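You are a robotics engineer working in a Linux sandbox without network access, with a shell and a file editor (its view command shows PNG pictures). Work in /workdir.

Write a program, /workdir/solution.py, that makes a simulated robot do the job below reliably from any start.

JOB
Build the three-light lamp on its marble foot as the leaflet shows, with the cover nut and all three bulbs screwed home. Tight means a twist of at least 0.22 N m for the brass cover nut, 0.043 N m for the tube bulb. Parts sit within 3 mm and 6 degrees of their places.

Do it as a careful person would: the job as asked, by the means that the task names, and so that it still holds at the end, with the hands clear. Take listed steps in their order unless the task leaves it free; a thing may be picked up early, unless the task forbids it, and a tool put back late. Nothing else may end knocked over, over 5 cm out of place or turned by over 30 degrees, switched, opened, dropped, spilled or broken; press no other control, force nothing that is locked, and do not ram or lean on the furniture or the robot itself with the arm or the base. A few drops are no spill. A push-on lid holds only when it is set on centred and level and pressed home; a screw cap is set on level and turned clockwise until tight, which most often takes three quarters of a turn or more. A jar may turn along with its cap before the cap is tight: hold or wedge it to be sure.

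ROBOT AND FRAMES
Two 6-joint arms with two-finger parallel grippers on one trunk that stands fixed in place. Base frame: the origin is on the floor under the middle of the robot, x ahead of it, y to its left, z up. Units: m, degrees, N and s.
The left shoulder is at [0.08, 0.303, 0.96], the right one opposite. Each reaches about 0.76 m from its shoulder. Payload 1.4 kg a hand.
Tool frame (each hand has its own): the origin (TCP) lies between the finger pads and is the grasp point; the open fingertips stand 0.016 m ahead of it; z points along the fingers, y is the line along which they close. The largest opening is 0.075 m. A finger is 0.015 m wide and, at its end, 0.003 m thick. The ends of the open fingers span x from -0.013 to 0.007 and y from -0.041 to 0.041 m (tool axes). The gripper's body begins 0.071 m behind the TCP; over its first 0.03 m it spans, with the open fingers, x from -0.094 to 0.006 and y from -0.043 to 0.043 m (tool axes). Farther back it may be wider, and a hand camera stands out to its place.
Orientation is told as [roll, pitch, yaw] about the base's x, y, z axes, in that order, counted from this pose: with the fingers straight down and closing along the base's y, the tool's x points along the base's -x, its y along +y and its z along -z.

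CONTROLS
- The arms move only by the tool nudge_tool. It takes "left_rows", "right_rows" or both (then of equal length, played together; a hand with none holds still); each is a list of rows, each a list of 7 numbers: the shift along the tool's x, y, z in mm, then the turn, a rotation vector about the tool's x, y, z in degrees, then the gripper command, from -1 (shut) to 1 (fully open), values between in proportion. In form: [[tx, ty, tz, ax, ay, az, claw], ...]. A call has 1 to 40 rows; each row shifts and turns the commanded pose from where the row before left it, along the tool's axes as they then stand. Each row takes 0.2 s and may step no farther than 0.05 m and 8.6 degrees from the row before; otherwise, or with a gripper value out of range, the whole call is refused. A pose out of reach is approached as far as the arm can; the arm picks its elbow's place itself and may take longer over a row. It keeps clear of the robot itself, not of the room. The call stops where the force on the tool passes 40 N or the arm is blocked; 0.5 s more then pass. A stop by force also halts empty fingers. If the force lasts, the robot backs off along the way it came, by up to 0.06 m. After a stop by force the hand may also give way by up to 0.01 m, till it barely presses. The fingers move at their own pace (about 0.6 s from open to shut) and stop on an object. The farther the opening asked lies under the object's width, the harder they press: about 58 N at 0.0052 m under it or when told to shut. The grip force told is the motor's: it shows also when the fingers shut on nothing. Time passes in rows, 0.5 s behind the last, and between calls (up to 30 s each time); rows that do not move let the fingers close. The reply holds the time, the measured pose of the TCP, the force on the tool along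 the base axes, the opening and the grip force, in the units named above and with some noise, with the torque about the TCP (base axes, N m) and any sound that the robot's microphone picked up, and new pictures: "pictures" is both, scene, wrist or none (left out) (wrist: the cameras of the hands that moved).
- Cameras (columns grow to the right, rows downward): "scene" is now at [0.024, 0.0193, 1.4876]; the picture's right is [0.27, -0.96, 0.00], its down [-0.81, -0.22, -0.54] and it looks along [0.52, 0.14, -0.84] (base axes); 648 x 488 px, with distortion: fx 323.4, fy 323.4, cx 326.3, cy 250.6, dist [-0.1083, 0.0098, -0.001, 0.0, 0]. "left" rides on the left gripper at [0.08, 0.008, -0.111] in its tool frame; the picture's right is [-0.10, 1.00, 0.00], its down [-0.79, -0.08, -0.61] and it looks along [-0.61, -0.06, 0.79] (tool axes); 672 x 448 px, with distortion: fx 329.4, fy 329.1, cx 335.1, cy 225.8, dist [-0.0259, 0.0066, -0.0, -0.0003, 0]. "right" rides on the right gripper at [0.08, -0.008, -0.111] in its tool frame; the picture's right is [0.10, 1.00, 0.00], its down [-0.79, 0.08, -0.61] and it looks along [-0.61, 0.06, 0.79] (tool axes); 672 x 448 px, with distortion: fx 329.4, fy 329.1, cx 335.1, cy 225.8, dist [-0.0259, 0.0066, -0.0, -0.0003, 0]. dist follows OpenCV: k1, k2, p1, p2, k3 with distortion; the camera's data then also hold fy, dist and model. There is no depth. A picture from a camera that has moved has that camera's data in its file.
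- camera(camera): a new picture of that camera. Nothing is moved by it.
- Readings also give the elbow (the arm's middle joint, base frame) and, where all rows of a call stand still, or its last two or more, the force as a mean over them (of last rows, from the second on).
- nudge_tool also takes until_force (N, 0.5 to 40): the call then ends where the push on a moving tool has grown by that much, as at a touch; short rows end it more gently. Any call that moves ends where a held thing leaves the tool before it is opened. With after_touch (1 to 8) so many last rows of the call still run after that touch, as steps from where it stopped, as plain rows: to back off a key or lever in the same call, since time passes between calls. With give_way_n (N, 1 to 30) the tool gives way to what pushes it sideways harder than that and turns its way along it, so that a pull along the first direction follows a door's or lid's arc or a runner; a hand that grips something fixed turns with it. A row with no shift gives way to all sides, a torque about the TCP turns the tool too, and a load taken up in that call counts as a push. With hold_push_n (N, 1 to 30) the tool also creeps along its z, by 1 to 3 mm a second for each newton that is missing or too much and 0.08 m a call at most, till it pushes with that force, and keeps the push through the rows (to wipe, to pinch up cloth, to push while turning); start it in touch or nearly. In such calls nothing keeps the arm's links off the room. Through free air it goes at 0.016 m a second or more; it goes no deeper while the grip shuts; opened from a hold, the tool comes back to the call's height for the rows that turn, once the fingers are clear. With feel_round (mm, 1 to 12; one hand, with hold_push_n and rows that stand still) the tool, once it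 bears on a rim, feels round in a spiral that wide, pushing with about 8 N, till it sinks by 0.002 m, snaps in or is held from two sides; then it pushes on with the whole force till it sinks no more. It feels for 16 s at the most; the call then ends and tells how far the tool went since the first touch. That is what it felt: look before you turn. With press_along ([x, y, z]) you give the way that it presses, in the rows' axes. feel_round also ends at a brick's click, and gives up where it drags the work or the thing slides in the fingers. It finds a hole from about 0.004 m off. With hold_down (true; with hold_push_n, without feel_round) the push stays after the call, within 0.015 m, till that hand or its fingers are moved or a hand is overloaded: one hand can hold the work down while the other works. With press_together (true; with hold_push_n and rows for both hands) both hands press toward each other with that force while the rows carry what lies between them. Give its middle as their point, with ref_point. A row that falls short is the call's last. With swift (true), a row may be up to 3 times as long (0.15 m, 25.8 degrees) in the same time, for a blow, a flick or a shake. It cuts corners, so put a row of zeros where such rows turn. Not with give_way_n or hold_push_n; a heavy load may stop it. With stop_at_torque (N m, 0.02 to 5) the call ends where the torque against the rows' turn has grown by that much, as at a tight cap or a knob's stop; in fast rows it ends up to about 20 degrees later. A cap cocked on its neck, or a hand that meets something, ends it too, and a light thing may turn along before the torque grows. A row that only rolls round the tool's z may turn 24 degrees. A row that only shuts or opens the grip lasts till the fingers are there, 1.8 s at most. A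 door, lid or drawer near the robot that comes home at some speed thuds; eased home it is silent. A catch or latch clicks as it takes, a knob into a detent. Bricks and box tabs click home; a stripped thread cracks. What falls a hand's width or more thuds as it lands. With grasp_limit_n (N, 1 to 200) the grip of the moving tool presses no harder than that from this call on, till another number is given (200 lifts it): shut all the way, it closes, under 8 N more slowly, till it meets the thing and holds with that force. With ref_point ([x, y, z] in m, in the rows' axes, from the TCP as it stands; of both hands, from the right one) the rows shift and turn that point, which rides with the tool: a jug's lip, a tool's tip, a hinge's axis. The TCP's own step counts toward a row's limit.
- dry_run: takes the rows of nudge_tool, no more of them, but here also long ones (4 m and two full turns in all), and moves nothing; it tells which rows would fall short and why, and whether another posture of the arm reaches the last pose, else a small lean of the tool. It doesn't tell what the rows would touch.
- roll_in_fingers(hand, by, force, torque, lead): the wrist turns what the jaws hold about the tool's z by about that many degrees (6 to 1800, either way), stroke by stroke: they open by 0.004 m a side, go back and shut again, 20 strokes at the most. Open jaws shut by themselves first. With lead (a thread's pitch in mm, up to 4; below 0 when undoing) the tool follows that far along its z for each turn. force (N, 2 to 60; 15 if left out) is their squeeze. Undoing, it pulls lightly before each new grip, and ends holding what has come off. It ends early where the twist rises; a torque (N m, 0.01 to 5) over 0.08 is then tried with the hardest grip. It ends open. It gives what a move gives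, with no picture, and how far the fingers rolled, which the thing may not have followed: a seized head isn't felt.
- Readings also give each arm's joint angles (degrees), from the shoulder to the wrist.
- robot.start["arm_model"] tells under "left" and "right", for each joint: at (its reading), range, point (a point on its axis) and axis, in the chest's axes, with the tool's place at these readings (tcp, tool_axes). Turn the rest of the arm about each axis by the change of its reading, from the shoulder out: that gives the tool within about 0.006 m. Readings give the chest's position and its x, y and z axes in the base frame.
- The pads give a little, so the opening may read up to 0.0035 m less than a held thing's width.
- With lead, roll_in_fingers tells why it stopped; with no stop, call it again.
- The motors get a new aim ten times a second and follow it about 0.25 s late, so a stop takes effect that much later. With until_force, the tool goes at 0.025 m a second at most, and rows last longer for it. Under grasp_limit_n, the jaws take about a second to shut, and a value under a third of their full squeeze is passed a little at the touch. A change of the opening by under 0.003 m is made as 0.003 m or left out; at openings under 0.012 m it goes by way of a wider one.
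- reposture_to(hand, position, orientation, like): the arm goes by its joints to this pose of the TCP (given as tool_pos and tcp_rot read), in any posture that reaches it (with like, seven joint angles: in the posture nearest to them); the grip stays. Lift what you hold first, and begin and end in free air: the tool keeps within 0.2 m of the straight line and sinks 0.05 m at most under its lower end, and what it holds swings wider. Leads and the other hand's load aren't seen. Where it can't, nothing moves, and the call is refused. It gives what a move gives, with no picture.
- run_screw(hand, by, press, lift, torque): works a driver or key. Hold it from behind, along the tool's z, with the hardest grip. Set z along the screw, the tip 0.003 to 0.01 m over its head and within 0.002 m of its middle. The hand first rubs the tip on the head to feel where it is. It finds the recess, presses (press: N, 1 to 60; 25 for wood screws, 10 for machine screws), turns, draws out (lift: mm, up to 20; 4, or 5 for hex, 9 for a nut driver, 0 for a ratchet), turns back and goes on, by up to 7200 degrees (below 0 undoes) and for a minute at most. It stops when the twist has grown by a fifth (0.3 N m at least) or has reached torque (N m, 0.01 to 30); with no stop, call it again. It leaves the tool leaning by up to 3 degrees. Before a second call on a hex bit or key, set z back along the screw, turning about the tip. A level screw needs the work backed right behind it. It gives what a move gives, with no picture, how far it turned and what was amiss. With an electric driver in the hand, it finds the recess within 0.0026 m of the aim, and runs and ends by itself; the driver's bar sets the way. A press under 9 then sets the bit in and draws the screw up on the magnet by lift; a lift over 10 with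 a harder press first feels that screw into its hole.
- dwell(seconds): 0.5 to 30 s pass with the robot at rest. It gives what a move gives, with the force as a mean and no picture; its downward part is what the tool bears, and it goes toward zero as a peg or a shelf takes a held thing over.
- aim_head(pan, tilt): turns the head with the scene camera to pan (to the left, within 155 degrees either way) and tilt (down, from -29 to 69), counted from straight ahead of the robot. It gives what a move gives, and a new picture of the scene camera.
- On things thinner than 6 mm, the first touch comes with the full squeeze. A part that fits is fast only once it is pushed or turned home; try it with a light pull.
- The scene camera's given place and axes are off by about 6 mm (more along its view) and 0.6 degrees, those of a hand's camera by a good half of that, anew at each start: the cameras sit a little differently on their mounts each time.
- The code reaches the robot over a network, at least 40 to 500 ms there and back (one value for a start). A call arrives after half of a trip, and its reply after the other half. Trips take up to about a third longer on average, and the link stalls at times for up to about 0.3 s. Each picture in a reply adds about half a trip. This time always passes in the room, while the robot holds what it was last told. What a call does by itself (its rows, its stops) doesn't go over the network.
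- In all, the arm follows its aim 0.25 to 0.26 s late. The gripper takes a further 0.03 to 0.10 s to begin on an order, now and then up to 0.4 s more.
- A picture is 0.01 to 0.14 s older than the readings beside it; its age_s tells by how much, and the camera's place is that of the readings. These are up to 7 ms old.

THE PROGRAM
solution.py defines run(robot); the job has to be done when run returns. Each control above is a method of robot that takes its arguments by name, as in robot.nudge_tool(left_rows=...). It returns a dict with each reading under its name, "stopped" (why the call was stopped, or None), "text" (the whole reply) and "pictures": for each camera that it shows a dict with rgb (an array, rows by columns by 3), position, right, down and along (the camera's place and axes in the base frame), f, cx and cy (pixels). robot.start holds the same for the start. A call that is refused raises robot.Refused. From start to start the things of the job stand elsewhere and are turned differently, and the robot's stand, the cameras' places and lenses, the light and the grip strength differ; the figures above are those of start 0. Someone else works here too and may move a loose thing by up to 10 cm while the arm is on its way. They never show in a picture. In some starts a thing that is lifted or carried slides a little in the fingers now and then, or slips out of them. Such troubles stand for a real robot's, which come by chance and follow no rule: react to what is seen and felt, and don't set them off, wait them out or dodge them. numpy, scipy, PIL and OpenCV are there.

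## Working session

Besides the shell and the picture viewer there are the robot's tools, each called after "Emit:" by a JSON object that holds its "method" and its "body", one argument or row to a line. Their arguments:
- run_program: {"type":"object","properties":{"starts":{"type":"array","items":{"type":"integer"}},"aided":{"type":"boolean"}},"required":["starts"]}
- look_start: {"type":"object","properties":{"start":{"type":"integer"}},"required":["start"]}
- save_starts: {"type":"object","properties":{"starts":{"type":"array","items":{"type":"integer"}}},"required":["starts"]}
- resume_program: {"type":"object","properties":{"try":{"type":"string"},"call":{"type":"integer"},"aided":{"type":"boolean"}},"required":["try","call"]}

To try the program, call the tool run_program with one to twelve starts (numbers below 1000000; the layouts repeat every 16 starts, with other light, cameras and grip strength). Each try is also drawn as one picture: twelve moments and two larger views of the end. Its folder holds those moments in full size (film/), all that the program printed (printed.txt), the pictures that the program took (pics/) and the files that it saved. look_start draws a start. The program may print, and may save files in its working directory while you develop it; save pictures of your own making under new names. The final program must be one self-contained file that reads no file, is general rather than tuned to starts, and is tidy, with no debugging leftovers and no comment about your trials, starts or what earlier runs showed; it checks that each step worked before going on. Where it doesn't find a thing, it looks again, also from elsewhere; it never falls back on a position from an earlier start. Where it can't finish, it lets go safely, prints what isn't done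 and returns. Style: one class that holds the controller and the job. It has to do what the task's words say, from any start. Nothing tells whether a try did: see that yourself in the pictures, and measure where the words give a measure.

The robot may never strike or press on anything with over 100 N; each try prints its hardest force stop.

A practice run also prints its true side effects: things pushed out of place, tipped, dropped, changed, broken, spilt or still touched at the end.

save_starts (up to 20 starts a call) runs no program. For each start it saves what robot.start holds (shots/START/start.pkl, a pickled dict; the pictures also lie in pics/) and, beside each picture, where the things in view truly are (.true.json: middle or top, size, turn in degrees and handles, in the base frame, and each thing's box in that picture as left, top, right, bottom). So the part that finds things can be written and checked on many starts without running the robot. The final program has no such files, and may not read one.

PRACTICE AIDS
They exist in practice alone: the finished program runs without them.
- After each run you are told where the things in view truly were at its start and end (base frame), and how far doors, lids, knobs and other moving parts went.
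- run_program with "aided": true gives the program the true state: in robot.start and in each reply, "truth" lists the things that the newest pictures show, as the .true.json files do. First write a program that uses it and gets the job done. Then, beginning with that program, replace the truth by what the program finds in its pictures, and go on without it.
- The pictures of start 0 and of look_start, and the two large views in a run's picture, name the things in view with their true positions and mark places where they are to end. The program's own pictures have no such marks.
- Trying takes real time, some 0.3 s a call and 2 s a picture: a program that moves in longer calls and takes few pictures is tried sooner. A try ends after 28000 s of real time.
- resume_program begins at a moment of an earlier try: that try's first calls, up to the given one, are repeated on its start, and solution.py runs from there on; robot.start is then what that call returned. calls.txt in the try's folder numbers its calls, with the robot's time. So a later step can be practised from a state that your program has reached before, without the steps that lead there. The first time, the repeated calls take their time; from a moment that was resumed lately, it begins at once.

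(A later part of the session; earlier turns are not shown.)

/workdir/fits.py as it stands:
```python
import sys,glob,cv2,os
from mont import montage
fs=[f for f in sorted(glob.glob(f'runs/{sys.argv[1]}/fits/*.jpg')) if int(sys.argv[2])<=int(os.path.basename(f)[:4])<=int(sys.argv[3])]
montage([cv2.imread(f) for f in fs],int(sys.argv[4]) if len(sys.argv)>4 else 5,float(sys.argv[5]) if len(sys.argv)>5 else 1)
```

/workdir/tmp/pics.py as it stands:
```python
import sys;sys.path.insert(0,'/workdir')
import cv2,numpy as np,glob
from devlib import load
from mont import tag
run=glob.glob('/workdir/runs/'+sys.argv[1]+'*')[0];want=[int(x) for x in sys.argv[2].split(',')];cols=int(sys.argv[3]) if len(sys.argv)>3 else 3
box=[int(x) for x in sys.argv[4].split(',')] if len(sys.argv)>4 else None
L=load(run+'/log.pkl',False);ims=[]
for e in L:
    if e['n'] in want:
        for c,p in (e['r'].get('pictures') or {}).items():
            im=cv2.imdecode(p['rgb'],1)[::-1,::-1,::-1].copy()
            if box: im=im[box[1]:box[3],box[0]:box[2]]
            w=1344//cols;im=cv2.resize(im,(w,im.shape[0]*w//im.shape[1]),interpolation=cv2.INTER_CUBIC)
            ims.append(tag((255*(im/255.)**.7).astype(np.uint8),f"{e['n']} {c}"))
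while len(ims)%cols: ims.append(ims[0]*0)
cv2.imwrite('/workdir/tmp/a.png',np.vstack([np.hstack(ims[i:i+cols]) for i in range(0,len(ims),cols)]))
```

```bash
cd /workdir && cat src/f_skill.py src/g_hand.py
```

```text
    # ------------------------------------------------------------ keeping track of things

    def lamp(self, but=None):
        return [part for part in self.parts if part.stack is not None and part is not but]

    def stacked(self, stack, but=None):
        return [part for part in self.lamp(but) if part.stack == stack]

    def mounted(self, kind, stack):
        return next((part for part in self.stacked(stack) if part.kind == kind), None)

    def seat(self, kind, stack):
        return seat_on(self.site, kind, stack)

    def move_lamp(self, move):
        self.site = move @ self.site
        for part in self.lamp():
            part.T = self.seat(part.kind, part.stack) @ part.perch

    def fit_parts(self, views, parts, free, start=np.eye(4)):
        """The move that lays some of the lamp's parts on what the views show."""
        shape = joined([(SHAPES[part.kind], part.T) for part in parts])
        others = [(SHAPES[part.kind], (np.eye(4) if part.stack is None else start) @ part.T)
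                  for part in self.parts if not any(part is member for member in parts)]
        found = search(views, shape, start, free, others)
        self.show(views, shape, found, others, f"parts{len(parts)}")  #D
        return found

    def follow_lamp(self, views, but=None):
        """Finds where the lamp now stands: work on it may have shifted or turned it."""
        self.move_lamp(upright(*self.site[:2, 3], TABLE, yaw_of(self.site)) @ inv(self.site))
        parts, middle = self.lamp(but), self.site[:3, 3]
        keyed, tries = any(part.kind in SYMMETRY for part in parts), []
        free = freedom(middle, np.diag([3, 3, 1.5]) * MM, [2 * keyed * DEG * UP])
        for view, yaw in [(view, 0) for view in views] + [(views[-1], yaw) for yaw in range(-60, 60, 8) if keyed]:
            tries.append(self.fit_parts([view], parts, free, turned(np.eye(4), yaw * DEG * UP, middle)))
            if not yaw and tries[-1].share > 0.45 and tries[-1].length > 150:
                break
        found = max(tries, key=lambda found: found.share * min(found.length, 150))
        self.say("lamp", (carry(found.T, middle) - middle) / MM, yaw_of(found.T) / DEG, found.share, len(tries))  #D
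        if found.share < 0.33:
            self.lose(self.mounted("foot", STEM), "isn't where it was")
        self.move_lamp(found.T)

    def fit_stack(self, view, stack, but=None, shifts=np.diag([2, 2, 1.2]) * MM):
        parts = self.stacked(stack, but)
        keyed = any(part.kind in SYMMETRY for part in parts)
        return self.fit_parts([view], parts, freedom(self.seat("foot", stack)[:3, 3], shifts, np.diag([0.6, 0.6, 1.5 * keyed]) * DEG))

    def fit_held(self, views, part, slack=1.0):
        tool = self.tool(part.hand)
        axes = slack * tool[:3, :3].T
        turns = list(axes * np.array([[1.2], [3], [1.2]]) * DEG) + [3 * DEG * part.T[:3, 2]] * (part.kind in SYMMETRY)
        free = freedom(tool[:3, 3], axes * np.array([[2], [0.8], [2]]) * MM, turns)
        found = search(views, SHAPES[part.kind], part.T, free, self.shapes(part))
        self.show(views, SHAPES[part.kind], found, self.shapes(part), f"held {part.kind}")  #D
        return found

    def fit_near(self, view, parts, move, point):
        """Makes a move of some parts exact round a point."""
        shape = joined([(SHAPES[part.kind], move @ part.T) for part in parts], point, 0.034)
        found = fit([view], shape, np.eye(4), freedom(point, 0.5 * MM * np.eye(3), 0.5 * DEG * np.eye(3)), self.shapes(*parts), reach=1.6)
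        shape.corners = shape.spots  #D
        self.show([view], shape, found, self.shapes(*parts), "near")  #D
        return found.T @ move

    def note_hold(self, part, T):
        self.say("hold moved", part.kind, (inv(self.tool(part.hand)) @ T)[:3, 3] / MM - inv(part.hold)[:3, 3] / MM,  #D
                 turn_between(part.T, T) @ self.tool(part.hand)[:3, :3] / DEG)  #D
        part.T, part.hold = T, inv(T) @ self.tool(part.hand)

    def look_across(self, part):
        """The empty hand's view of a held part, set so that it shows the part where the holding hand has it."""
        view, shape = self.look(OTHER[part.hand]), SHAPES[part.kind]
        middle = carry(part.T, shape.middle)
        across = linalg.null_space([middle - view.T[:3, 3]]).T
        found = search([view], shape, part.T, freedom(middle, 3 * MM * across, 0.7 * DEG * np.eye(3)), self.shapes(part))
        self.show([view], shape, found, self.shapes(part), "across")  #D
        return self.placed(view, shifted(view.T, middle - carry(found.T, shape.middle))) if found.share > 0.35 else view

    def sight(self, part, stack, view, doubt):
        """Places the lamp by how a view shows it under a held part, which tells little along the line of sight.

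        Takes and returns the covariance of the lamp's place."""
        mouth, shifts = mouth_of(part.kind), np.linalg.cholesky(doubt + MM ** 2 * np.eye(3)).T
        below, held = self.fit_stack(view, stack, shifts=shifts), self.fit_held([view], part)
        if min(below.share, held.share) < 0.35 or min(below.length, held.length) < 100:
            return doubt
        point, at = carry(part.T, mouth), carry(held.T, mouth)
        stand = self.fit_near(view, self.stacked(stack), below.T, at - 0.01 * UP)
        seen = carry(inv(stand) @ self.fit_near(view, [part], held.T @ inv(part.T), at + 0.005 * UP) @ part.T, mouth)
        free = np.vstack([below.free, held.free])
        free = np.vstack([free[:, :3] + np.cross(free[:, 3:], point), 7 * MM * unit(point - view.T[:3, 3]), 0.2 * MM * np.eye(3)])
        gain = doubt @ np.linalg.inv(doubt + free.T @ free)
        self.move_lamp(pose(gain @ (point - seen)))
        self.say("sight", view.hand, (point - seen) / MM, gain @ (point - seen) / MM, np.sqrt(np.linalg.eigvalsh((doubt - gain @ doubt)[:2, :2])) / MM)  #D
        return doubt - gain @ doubt

    def held(self, hand):
        return next((part for part in self.parts if part.hand == hand), None)

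    def lose(self, part, why):
        """Strikes a thing off the list, to be looked for."""
        self.parts = [other for other in self.parts if other is not part]
        self.traces.append(part.T[:3, 3])
        raise Setback(f"the {part.kind} {why}")

    def check_grip(self, hand):
        if (part := self.held(hand)) and self.width(hand) < min(0.6 * part.width, part.width - 5 * MM):
            self.lose(part, "slipped out of the fingers")

    def check_hold(self, part, view):
        """Finds how a thing now sits in the fingers."""
        self.check_grip(part.hand)
        found = self.fit_held([view], part)
        if found.share < 0.55:
            found = max(found, self.fit_held([view], part, 3), key=lambda found: found.share)
        if found.share > 0.35:
            self.note_hold(part, found.T)

    def check_resting(self, part, view):
        """Finds how a thing now rests where it was last seen."""
        others = self.shapes(part)
        found = locate([view], part.kind, part.T, 3 * MM, others)
        self.show([view], SHAPES[part.kind], found, others, f"rest {part.kind}")  #D
        self.say("rests", part.kind, (found.T - part.T)[:3, 3] / MM)  #D
        if found.share < 0.42:
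            self.lose(part, "isn't where it was")
        part.T = found.T

    def fit_seated(self, part, views, lean=0.0):
        """A mounted part's pose over its seat, by the view that shows it best."""
        tries = []
        for view in views:
            below = self.fit_stack(view, STEM if part.kind == "arm" else part.stack, but=part).T
            others = [(SHAPES[other.kind], below @ other.T) for other in self.lamp(part)]
            free = freedom(carry(below @ part.T, mouth_of(part.kind)), np.diag([1.5, 1.5, 2.5 + 15 * lean]) * MM,
                           np.diag([lean, lean, 2 * DEG * (part.kind in SYMMETRY)]))
            found = search([view], SHAPES[part.kind], below @ part.T, free, others)
            self.show([view], SHAPES[part.kind], found, others, "seated")  #D
            found.T = inv(below @ self.seat(part.kind, part.stack)) @ found.T
            self.say("seated", found.T[:3, 3] / MM, lean_of(found.T) / DEG, found.share, round(found.length))  #D
            tries.append(found)
        return max(tries, key=lambda found: found.share * min(found.length, 300) ** 0.5)

    def check_seat(self, part, views):
        """Makes sure that a part sits where it was put. Returns how far a screwed part has still to go."""
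        self.follow_lamp(views, but=part)
        found = self.fit_seated(part, views)
        if found.share < 0.45:
            found = max(found, self.fit_seated(part, views, 10 * DEG), key=lambda found: found.share)
        if found.share < 0.35:
            self.lose(part, "isn't on its seat")
        height = found.T[2, 3]
        if height - first_perch(part.kind)[2, 3] > 4.5 * MM or lean_of(found.T) > 8 * DEG:
            part.T, part.stack = self.seat(part.kind, part.stack) @ found.T, None
            raise Setback(f"the {part.kind} isn't down on its seat")
        if part.kind in THREADS:
            part.perch = pose(height * UP)
        if part.kind == "nut" and height < MM:
            for stack in range(3):
                self.mounted("arm", stack).perch = np.eye(4)
        return height

    def add_mounted(self, kind, stack):
        """Looks whether a lost part has come down on its seat."""
        part = Record(kind=kind, hand=None, stack=stack, cleared=True, tight=kind not in THREADS, perch=first_perch(kind))
        part.T = self.seat(kind, stack) @ part.perch
        if views := self.look_at(carry(part.T, SHAPES[kind].middle), 25 * DEG, 0.2, 2):
            self.follow_lamp(views)
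            part.T = self.seat(kind, stack) @ part.perch
            if any((found := self.fit_seated(part, views, lean)).share > 0.55 and found.length > 100 for lean in (0, 10 * DEG)):
                self.parts.append(part)
                self.check_seat(part, views)

    def look_at(self, point, rise, distance, looks):
        """Views of a point from several sides, by the hands that are empty."""
        views, bearings = [], []
        for _ in range(looks):
            plans = {hand: self.plan_view(hand, point, rise, distance, bearings) for hand in HANDS if not self.held(hand)}
            hand = min(plans, key=lambda hand: plans[hand].cost + 4 * (point[1] * SIDE[hand] < 0))
            if np.isfinite(plans[hand].cost):
                self.opening[hand] = 0.075
                bearings.append(plans[hand].bearing)
                with suppress(Setback):
                    self.travel(hand, plans[hand].T, pictures="wrist")
                    views.append(self.view(hand))
        return views

    def seek(self):
        """Looks for what is missing: where it was last, on its seat, then all over the table."""
        near = [np.r_[trace[:2], TABLE] for trace in self.traces]
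        spots = [np.array([x, y, TABLE]) for y in np.arange(-0.4, 0.8, 0.16) for x in (0.28, 0.46)]
        views, self.traces = [], []
        for points, looks in ((near, 3), (spots, 1)):
            views += [view for point in points for view in self.look_at(point, 45 * DEG, 0.27, looks)]
            if views:
                self.add_missing(views, self.region & np.any([norm(MAP - point[:2]) < 0.2 for point in points], 0), all_rests)
            if points is near and self.mounted("foot", STEM):
                kind, stack = self.open_places()[0]
                if kind in self.missing() and not self.mounted(kind, stack):
                    self.add_mounted(kind, stack)
            if not self.missing().keys() - {"block"}:
                return
        raise Setback(f"can't find {', '.join(self.missing())}")

    # ------------------------------------------------------------ taking and putting

    def close_on(self, part, hand, index, check):
        """Brings an open hand to a hold and shuts it. `check` finds the thing anew in a picture."""
        holds = HOLDS[part.kind]
        self.opening[hand] = holds.opening[index]
        self.travel(hand, part.T @ holds.T[index] @ pose((0, 0, -BACK)), pictures="wrist")
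        check(part, self.view(hand))
        self.settle(hand, part.T @ holds.T[index] @ pose((0, 0, -0.025)))
        check(part, self.look(hand))
        tool = part.T @ holds.T[index]
        self.glide(hand, tool, step=0.008)
        if norm(self.tool(hand)[:3, 3] - tool[:3, 3]) > 7.5 * MM:
            raise Setback(f"the fingers met something beside the {part.kind}")
        width = self.grip(hand, 0, SQUEEZE[part.kind])
        self.say("gripped", part.kind, hand, holds.tilt[index] / DEG, (inv(tool) @ self.tool(hand))[:3, 3] / MM,  #D
                 (width - holds.width[index]) / MM, self.reply[f"{hand}_grasp_force"])  #D
        return -6 * MM < width - holds.width[index] < 4.5 * MM

    def attach(self, part, hand, index):
        hold = inv(part.T) @ self.tool(hand)
        part.hold = hold @ pose((0, (inv(hold) @ HOLDS[part.kind].T[index])[1, 3], 0))
        part.hand, part.hold_index, part.width = hand, index, self.width(hand)

    def take(self, part, hand, index):
        """Picks a thing up from where it rests."""
        self.park(OTHER[hand])
        if not self.close_on(part, hand, index, self.check_resting):
            raise Setback(f"the {part.kind} wasn't between the fingers")
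        self.attach(part, hand, index)
        self.glide(hand, shifted(self.goal(hand), (BACK + DROOP.get(part.kind, 0)) * UP), step=0.015, pictures="wrist")
        self.rebase(hand)
        self.check_hold(part, self.view(hand))

    def draw_back(self, hand, opening, **options):
        self.grip(hand, opening)
        self.glide(hand, self.goal(hand) @ pose((0, 0, -BACK)), step=0.02, **options)

    def set_down(self, part, T):
        hand = part.hand
        self.travel(hand, shifted(T, 0.04 * UP) @ part.hold, pictures="wrist")
        self.check_hold(part, self.view(hand))
        self.settle(hand, shifted(T, 0.014 * UP) @ part.hold)
        self.glide(hand, shifted(T, -(4 * MM + DROOP.get(part.kind, 0)) * UP) @ part.hold, step=0.004)
        self.say("set down", (part.T - T)[:3, 3] / MM, turn_between(T, part.T) / DEG, self.reply[f"{hand}_force"])  #D
        part.hand, part.T = None, shifted(T, (part.T - T)[:3, 3] * (1, 1, 0))
        self.draw_back(hand, HOLDS[part.kind].opening[part.hold_index], pictures="wrist")
        self.check_resting(part, self.view(hand))

    def hand_over(self, part, leg):
        giver, taker = part.hand, OTHER[part.hand]

        def check(part, view):
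            self.check_grip(giver)
            self.check_hold(part, view)

        self.travel(giver, leg.T @ part.hold, pictures="wrist")
        self.check_hold(part, self.view(giver))
        if not self.close_on(part, taker, leg.next_hold, check):
            raise Setback(f"the {taker} hand missed the {part.kind}")
        opening = HOLDS[part.kind].opening[part.hold_index]
        self.attach(part, taker, leg.next_hold)
        self.draw_back(giver, opening)
        self.check_hold(part, self.look(taker))
        self.park(giver)

    def over(self, part, seat, height, aside=(0, 0)):
        """The tool's pose that has a held part so high over a seat, which is given from the foot."""
        return self.site @ seat @ pose((*aside, height)) @ part.hold

    def miss(self, part, seat):
        """Where a held part's mouth is, from where it is when seated."""
        mouth = mouth_of(part.kind)
        return carry(inv(self.site @ seat) @ part.T, mouth) - mouth

    def watch(self, part, stack, seat, across):
        """Takes the empty hand to where its camera sees a held part over its seat, across a direction."""
        helper, entry = OTHER[part.hand], SEATS[part.kind][1] * MM
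        busy = [self.over(part, seat, height) @ pose((0, 0, -back)) for height, back in ((entry, 0), (0, 0), (0, BACK))]
        plan = self.plan_view(helper, carry(self.site @ seat, mouth_of(part.kind) + entry * UP), 22 * DEG, 0.19,
                              [np.arctan2(across[1], across[0])], [part, *self.stacked(stack)], busy)
        if np.isfinite(plan.cost):
            self.opening[helper] = 0.075
            with suppress(Setback):
                self.travel(helper, plan.T)

    def line_up(self, part, stack, seat):
        """Brings a held part's mouth just over the top of a stack, by views from two sides."""
        hand, entry = part.hand, SEATS[part.kind][1] * MM
        doubt, sure = np.diag([3.5 * MM, 3.5 * MM, 2.5 * MM]) ** 2, False
        across = carry(part.T, mouth_of(part.kind)) - carry(self.tool(hand), CAMERA)
        self.settle(hand, self.over(part, seat, entry + 0.01))
        for look in range(4):
            if not sure:
                self.watch(part, stack, seat, across)
            self.check_hold(part, view := self.look(hand))
            views = [view, self.look_across(part)]
            if not look:
                self.follow_lamp(views)
            for view in views:
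                doubt = self.sight(part, stack, view, doubt)
            spreads, ways = np.linalg.eigh(doubt[:2, :2])
            sure, across = spreads[1] < (0.8 * MM) ** 2 or look > 1, ways[:, 1]
            self.say("miss", self.miss(part, seat) / MM, sure)  #D
            near = norm(self.miss(part, seat)[:2]) < 5 * MM
            if sure or not near:
                self.settle(hand, self.over(part, seat, entry + (4 if sure else 10) * MM))
                doubt = doubt + (0.3 * MM) ** 2 * np.eye(3)
            if sure and near:
                return

    def lower(self, part, seat, depth, press, step):
        """Lowers a held part, feeling round if it stops early. True if a picture shows it under that depth."""
        hand, turns = part.hand, np.arange(24) * 55 * DEG
        spiral = np.linspace(1.5, 4.5, 24)[:, None] * MM * np.c_[np.cos(turns), np.sin(turns)]
        for feel in (False, True):
            poses, top = [self.goal(hand)], self.miss(part, seat)[2]
            if feel:
                poses += [self.over(part, seat, top + MM)] + [self.over(part, seat, top - 3.5 * MM, at) for at in spiral]
                poses += [self.over(part, seat, top - 4 * MM)]
            poses += self.line(poses[-1], self.over(part, seat, depth - press), step)
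            self.play({hand: poses[1:]}, pictures="wrist")
            self.check_hold(part, self.view(hand))
            self.say("felt" if feel else "lowered", (self.miss(part, seat) - depth * UP) / MM, self.reply[f"{hand}_force"])  #D
            if self.miss(part, seat)[2] < depth:
                return True
        return False

    def make_way(self, hand, T):
        """Takes the other hand off, if the robot would hold this one back from T for it."""
        step = inv(self.aim[hand]) @ self.in_motor_terms(hand, T)
        row = [*step[:3, 3] / MM, *turn_between(np.eye(4), step) / DEG, 1]
        if "other arm" in self.robot.dry_run(**{f"{hand}_rows": [[float(value) for value in row]]})["text"]:
            self.say("make way")  #D
            self.park(OTHER[hand])

    def mount(self, part, stack):
        """Lowers a held part onto its seat, and lets go once it is seen there."""
        hand, kind = part.hand, part.kind
        entry, stop = SEATS[kind][1] * MM, first_perch(kind)[2, 3] * (kind in THREADS)
        for attempt in range(3):
            turn, cost = self.best_turn(part, self.seat(kind, stack))
            if not np.isfinite(cost):
                raise Setback(f"the {kind} can't be brought to its seat as it is held")
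            if not attempt:
                seat = seat_on(np.eye(4), kind, stack) @ turn
                self.travel(hand, self.over(part, seat, entry + 0.025))
            self.line_up(part, STEM if kind == "arm" else stack, seat)
            self.make_way(hand, self.over(part, seat, stop - 0.02))
            if self.lower(part, seat, entry - 4 * MM, 6 * MM, 3 * MM) and self.lower(part, seat, stop + 4 * MM, 9 * MM, 7 * MM):
                break
            self.look(OTHER[hand])  #D
            self.glide(hand, self.over(part, seat, entry + 0.012), step=0.008)
        else:
            raise Setback(f"the {kind} doesn't go on")
        part.stack, part.tight, part.perch = stack, kind not in THREADS, first_perch(kind)
        part.hand, part.T = None, self.seat(kind, stack) @ part.perch
        self.draw_back(hand, HOLDS[kind].opening[part.hold_index], pictures="wrist")
        self.check_seat(part, [self.view(hand), self.look(OTHER[hand])])

    def tighten(self, part):
        """Turns a nut or a bulb clockwise, stroke by stroke, till it is seen home and goes no farther."""
        thread, (hand, hold, sweep) = THREADS[part.kind], self.plan_strokes(part)
        width = GRIPS[part.kind][0][1] * MM
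        opening, lowest, stops, idle, beyond = width + 18 * MM, np.inf, 0, 0, 0

        def at(angle, press=0.0):
            return self.seat(part.kind, part.stack) @ upright(0, 0, part.perch[2, 3] - press * MM, -angle) @ hold

        self.park(OTHER[hand])
        self.opening[hand] = opening
        self.travel(hand, at(0) @ pose((0, 0, -BACK)), pictures="wrist")
        self.check_seat(part, [self.view(hand)])
        self.settle(hand, at(0) @ pose((0, 0, -0.025)))
        self.glide(hand, at(0), step=0.008, pictures="wrist")
        while True:
            height = self.check_seat(part, [self.view(hand)])
            home = height < thread.home * MM
            if height < lowest - 0.7 * MM:
                lowest, idle = height, 0
            part.tight = home and (stops >= 2 or beyond > thread.slip)
            if part.tight or stops > 3 or idle > 720 * DEG:
                break
            self.play({hand: [at(0), 0.0]}, grasp_limit_n=thread.squeeze)
            if abs(self.width(hand) - width) > 4 * MM:
                raise Setback(f"the {part.kind} isn't between the fingers")
            angles = np.linspace(0, sweep, int(sweep / (8 * DEG)) + 2)[1:]
            free = self.play({hand: [at(angle, thread.press * min(1, angle / (25 * DEG))) for angle in angles] + [at(sweep)]},
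                             stop_at_torque=thread.twist)
            angle = -turn_between(at(0), self.tool(hand))[2]
            stops, idle, beyond = 0 if free else stops + 1, idle + max(angle, 20 * DEG), home * (beyond + angle)
            self.say("stroke", angle / DEG, stops, self.width(hand) / MM, (self.tool(hand) - at(angle))[:3, 3] / MM, self.reply[f"{hand}_force"], self.reply[f"{hand}_moment"] @ UP * 100)  #D
            self.grip(hand, opening)
            self.say("opened", (self.tool(hand) - at(angle))[:3, 3] / MM)  #D
            back = [at(share * angle) for share in 1 - eased(int(abs(angle) / (14 * DEG)) + 2)]
            self.play({hand: back + back[-1:]}, swift=True, pictures="wrist")
            self.say("back", (self.tool(hand) - at(0))[:3, 3] / MM)  #D
        self.draw_back(hand, opening)
        if not part.tight:
            raise Setback(f"the {part.kind} doesn't come tight")
```

```bash
cd /workdir && cat src/h_job.py && ./lg 034_start43 100 300 | cut -c1-200 | head -150
```

```text
    # ------------------------------------------------------------ the job

    def follow(self, part, leg):
        """Takes a thing, if it isn't held yet, and does a leg of its way that ends off the lamp."""
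        if not np.isfinite(leg.cost):
            raise Setback(f"no way to move the {part.kind}")
        self.say("leg", part.kind, leg.way, leg.hand, leg.cost)  #D
        if not part.hand:
            self.take(part, leg.hand, leg.hold)
        if leg.way == "table":
            self.set_down(part, leg.T)
        elif leg.way == "air":
            self.hand_over(part, leg)

    def clear(self, part):
        """Moves a part out of the lamp's way."""
        starts = self.start_holds(part)
        ends = {hand: np.where(HOLDS[part.kind].builds, 0, np.inf) for hand in HANDS}
        part.cleared = True
        self.follow(part, self.best_leg(self.plan_relays(part, starts, ends, lamp_at(self.site)), starts))

    def place_foot(self, foot):
        if norm(foot.T[:2, 3] - self.site[:2, 3]) > 0.02 and not self.lamp():
            starts, room, legs = self.start_holds(foot), self.room(but=[foot]), []
            for hand, start in starts.items():
                ends = self.hold_costs(hand, "foot", self.site, BACK, room, building=True).reshape(-1, 36)
                tilts, spins = np.divmod(start.index, 36)
                turns = np.arange(-17, 19)
                costs = start.costs[:, None] + ends[tilts[:, None], (spins[:, None] + turns) % 36] + (turns / 9) ** 2
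                k, turn = np.unravel_index(costs.argmin(), costs.shape)
                legs.append(Record(way="table", hand=hand, hold=k, cost=costs.min(), T=self.site @ SPINS[turns[turn]]))
            self.follow(foot, self.best_leg(legs, starts))
        foot.stack, foot.perch, foot.tight = STEM, np.eye(4), True
        self.move_lamp(pose(foot.T[:3, 3] - self.site[:3, 3]))

    def bring(self, kind, stack):
        """Does the next leg of the way of a part to its seat."""
        parts = [part for part in self.loose(kind) if part.hand] or self.loose(kind)
        seat = self.seat(kind, stack)
        ends = self.end_holds(parts[0], seat)
        for detours in (False, True):
            leg, part = min([(self.plan_move(part, seat, ends, detours), part) for part in parts], key=lambda pair: pair[0].cost)
            if leg.cost < 6:
                break
        self.follow(part, leg)
        if leg.way == "direct":
            self.mark(f"mount {kind} {stack}")  #D
            self.mount(part, stack)

    def open_places(self):
        """The kinds and stacks of the parts that aren't home yet, in the leaflet's order, far arms first."""
        stacks = sorted(range(3), key=lambda stack: -round(self.seat("arm", stack)[0, 3], 1)) + [STEM]
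        return [(kind, stack) for kind in ["foot", *SEATS] for stack in stacks
                if stack in stacks_of(kind) and not ((part := self.mounted(kind, stack)) and part.tight)]

    def next_step(self):
        kind, stack = self.open_places()[0]
        self.mark(f"{kind} {stack}")  #D
        if self.traces or not (self.mounted(kind, stack) or self.loose(kind)):
            self.seek()
        elif part := self.mounted(kind, stack):
            self.tighten(part)
        elif kind != "foot":
            self.bring(kind, stack)
        else:
            foot = self.loose("foot")[0]
            parts = [part for part in self.parts if part.kind in SEATS and not (foot.hand or self.lamp())]
            part = next((part for part in parts if part.hand), None) or next(
                (part for part in parts if not part.cleared and self.in_the_way(part)), None)
            self.clear(part) if part else self.place_foot(foot)

    def recover(self):
        """Brings empty hands away from whatever they were at."""
        for hand in HANDS:
            if not self.held(hand) and self.opening[hand] < 0.07:
                self.draw_back(hand, max(self.opening[hand], self.width(hand) + 0.02))
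                self.grip(hand, 0.075)

    def leave(self):
        """Puts down what is still held, and takes the hands clear."""
        for hand in HANDS:
            with suppress(Setback):
                if part := self.held(hand):
                    self.clear(part)
            with suppress(Setback):
                self.park(hand)

    def work(self):
        left = np.inf
        while self.open_places() and self.setbacks < LIMIT:
            try:
                self.next_step()
            except (Setback, self.robot.Refused) as setback:
                print(f"Setback: {setback}.")
                self.say("SETBACK", setback)  #D
                self.setbacks += 1
                self.recover()
            if len(self.open_places()) < left:
                self.setbacks, left = 0, len(self.open_places())

    def build(self):
        self.survey()
        for _ in range(2):
            with suppress(Setback):
                if self.missing().keys() - {"block"}:
                    self.seek()
        if not self.loose("foot"):
            print("Not done: the lamp's foot wasn't found.")
            return
        self.site = self.plan_site()
        self.work()
        self.leave()
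        self.mark("end")  #D
        left = Counter(kind for kind, _ in self.open_places())
        print("Not done: " + ", ".join(f"{count} x {kind}" for kind, count in left.items()) if left else "The lamp is built.")


def run(robot):
    LampBuilder(robot).build()
100 rests arm [ 0.4  0.5 -0.3]
102 gripped arm right 22.0 [-1.2  0.6 -0.3] -0.7 40.5
103 ===== mount arm 2 clock 325.1 real 325 cpu 33
108 lamp [1.3 1.4 0.3] -0.66 0.68 2
108 sight left [ 1.7 -0.5 -1.3] [ 1.   0.6 -1.2] [0.3 3.1]
108 miss [-1.4 -4.7 28.6] False
111 sight left [ 0.9 -5.8 -0.7] [ 1.4 -2.1 -0.1] [0.2 0.6]
111 miss [-3.4 -3.2 29.1] True
114 lowered [ 0.3  0.5 -2.3] [0.2, 0.4, 1.0]
115 lowered [-0.5  0.7 -3.2] [1.3, 1.2, 2.1]
118 lamp [-1.8 -0.5  0.6] 1.11 0.68 2
118 seated [ 1.4 -1.3 -4. ] 3.01 0.78 804
118 seated [ 0.5 -0.9 -2.7] 3.0 0.65 608
118 ===== arm 0 clock 354.0 real 370 cpu 35
118 leg arm table left 11.61
120 rests arm [-1.1  0.6  0.4]
123 rests arm [ 1.4  1.  -0. ]
125 gripped arm left 60.0 [-3.4  2.2  0.2] -0.7 39.5
130 set down [2.3 0.9 1.6] [ 0.  -0.6  0.3] [-0.8, -0.4, 0.2]
132 rests arm [-0.5 -1.3  1.5]
132 ===== arm 0 clock 399.0 real 429 cpu 39
132 leg arm direct left 0.01
133 rests arm [ 0.1  0.3 -0. ]
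135 rests arm [ 0.6 -0.9 -0.5]
137 gripped arm left 22.0 [ 0.7  0.1 -0.7] -0.7 40.3
138 ===== mount arm 0 clock 417.3 real 447 cpu 40
144 lamp [-0.4  1.3  2.6] 0.12 0.7 1
144 sight left [ 3.1 -0.2 -0.4] [ 3.   0.2 -0.1] [0.5 2.2]
144 sight right [-12.7  -6.   -2.1] [-0.8 -3.9 -5.7] [0.3 0.4]
144 miss [ 6.9 -1.2 24.7] True
147 sight left [-2.9  1.5  2.9] [-1.8 -0.4  0.7] [0.3 0.4]
147 sight right [-0.5  3.  -0.7] [-0.5  1.4 -0.3] [0.3 0.3]
147 miss [-1.6 -0.1 17.8] True
150 lowered [-5.7 -1.9  6.5] [-0.9, -0.6, 4.2]
151 felt [-7.2 -3.9  6.7] [-0.5, 0.1, 4.4]
157 lamp [-0.8  1.5  1.8] -0.46 0.66 1
157 sight left [ 0.3 -0.4  0.6] [ 0.4 -0.5  0.4] [0.5 2.3]
157 sight right [-8.5 -2.  -2.1] [-1.6 -0.1 -3.5] [0.3 0.4]
157 miss [-0.4 -3.4 22.6] True
160 lowered [-5.6 -3.7  5.1] [-0.5, 0.3, 2.7]
161 felt [-7.  -4.9  4.9] [0.6, 0.9, 5.9]
167 lamp [2.4 2.2 2.6] -0.43 0.71 1
167 sight left [ 0.1 -0.8 -0.3] [ 0.1 -0.3  0.1] [0.5 2.3]
167 sight right [-9.7 -4.9 -2.1] [-0.6 -3.4 -4.4] [0.3 0.5]
167 miss [ 1.9  1.9 25.8] True
170 lowered [-5.4 -5.3  5.9] [0.1, 0.4, 2.4]
171 felt [-6.3 -4.2  5.8] [-0.9, 0.4, 3.4]
173 SETBACK the arm doesn't go on
173 ===== arm 0 clock 499.0 real 610 cpu 44
173 leg arm direct left 0.0
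173 ===== mount arm 0 clock 499.0 real 611 cpu 44
178 lamp [0.1 2.8 2.1] -0.37 0.68 1
178 sight left [-0.  -0.6  0.3] [-0.  -0.5  0.3] [0.4 2.2]
178 sight right [-10.7  -3.3  -1.2] [-1.2 -0.8 -3.6] [0.3 0.4]
178 miss [-2.1  0.  23.5] True
181 lowered [-4.8 -5.2  5. ] [0.3, 1.0, 3.9]
182 felt [-5.4 -3.8  5.5] [-1.6, -0.2, 3.3]
188 lamp [1.3 1.1 2.4] -0.61 0.66 1
188 sight left [-0.  -0.7  0.3] [-0.  -0.6  0.3] [0.5 2.2]
188 sight right [-2.6 -1.4  1. ] [ 0.  -0.4 -0.3] [0.3 0.4]
188 miss [-0.1  1.2 21.3] True
191 lowered [-4.2 -3.2  1.5] [-0.1, -0.1, 2.5]
192 felt [-5.1 -2.8  1.2] [-0.1, 0.2, 2.3]
198 lamp [-0.2  1.3  2.2] -0.13 0.64 1
198 sight left [ 0.1 -0.7  0.3] [ 0.1 -0.6  0.4] [0.4 2.2]
198 sight right [-6.6 -2.8 -3.5] [-1.1 -2.3 -4.7] [0.3 0.4]
198 miss [ 3.4 -3.1 30.3] True
201 lowered [-4.3 -3.8  5.9] [-0.1, 0.6, 2.9]
202 felt [-6.6 -4.4  6.6] [0.6, 0.1, 4.0]
204 SETBACK the arm doesn't go on
204 ===== arm 0 clock 566.0 real 738 cpu 47
204 leg arm direct left 0.02
204 ===== mount arm 0 clock 566.0 real 738 cpu 47
209 lamp [1.5 3.2 2.2] -0.46 0.69 1
209 sight left [ 0.1 -0.6  0.2] [ 0.1 -0.5  0.3] [0.5 2.1]
209 sight right [-7.6 -3.1 -1.4] [-0.6 -2.1 -3.2] [0.3 0.5]
209 miss [-1.   0.6 21.8] True
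212 lowered [-5.5 -3.1  4.7] [-0.8, 1.1, 2.8]
213 felt [-6.1 -2.5  5.1] [-0.3, 0.5, 4.3]
219 lamp [0.2 1.9 1.8] -1.14 0.64 1
219 sight left [ 0.5 -0.5  0.6] [ 0.5 -0.7  0.5] [0.9 2.1]
219 sight right [-5.  -1.  -3.1] [-2.8 -1.3 -3.2] [0.4 0.8]
219 miss [-1.3 -1.7 25.6] False
222 sight left [2.5 1.9 2.2] [ 0.7 -0.1 -0.1] [0.3 0.6]
222 sight right [ 6.8 -2.1  6. ] [5.3 2.1 1.4] [0.3 0.3]
222 miss [-2.8  4.5 23.2] True
225 sight left [-3.6 -0.6  1.8] [-0.6 -0.5  0.5] [0.4 0.4]
225 sight right [-12.   -5.8   5. ] [-5.7  1.   1.3] [0.3 0.4]
225 miss [-1.7 -5.7 16.3] True
228 sight left [ 3.4 -0.8  0.2] [ 0.4 -0.3  0.2] [0.4 0.4]
228 sight right [ 7.8 -3.7  2.5] [4.1 0.2 0.7] [0.3 0.4]
228 miss [ 0.7  3.1 18.3] True
231 lowered [-1.4 -1.4  0.3] [-0.5, -0.9, 0.8]
232 felt [-4.8 -4.3  0.4] [0.1, -0.5, 2.4]
238 lamp [-1.5  0.2  2.3] 0.84 0.67 1
238 sight left [ 1.2 -0.4 -0.1] [ 1.2 -0.2  0. ] [0.5 2.1]
238 sight right [-8.6 -3.8 -2.4] [-0.9 -2.9 -4.5] [0.3 0.5]
238 miss [ 7.9 -3.5 24.6] True
241 sight left [0.1 2.3 4. ] [-0.1 -0.5  0.7] [0.3 0.4]
241 sight right [-9.5 -1.1  2. ] [-0.3 -0.  -0.7] [0.2 0.3]
241 miss [ 0.8  0.7 19.5] True
244 lowered [-5.1 -3.9  5.7] [0.0, 0.7, 3.4]
245 felt [-6.4 -2.   6. ] [-0.2, -0.4, 4.0]
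247 SETBACK the arm doesn't go on
247 leg arm table left 4.88
252 set down [4.9 1.7 2.7] [ 0.6 -0.9 -0.3] [0.6, 1.1, 1.1]
254 rests arm [ 0.5  1.  -0.2]
256 ===== end clock 683.6 real 938 cpu 53
```

```bash
cd /workdir && python fits.py 034_start43 144 151 6 && cp tmp/a.png tmp/b.png && python tmp/pics.py 034_start43 143,144,151,152 2
```

```text
(no output)
```

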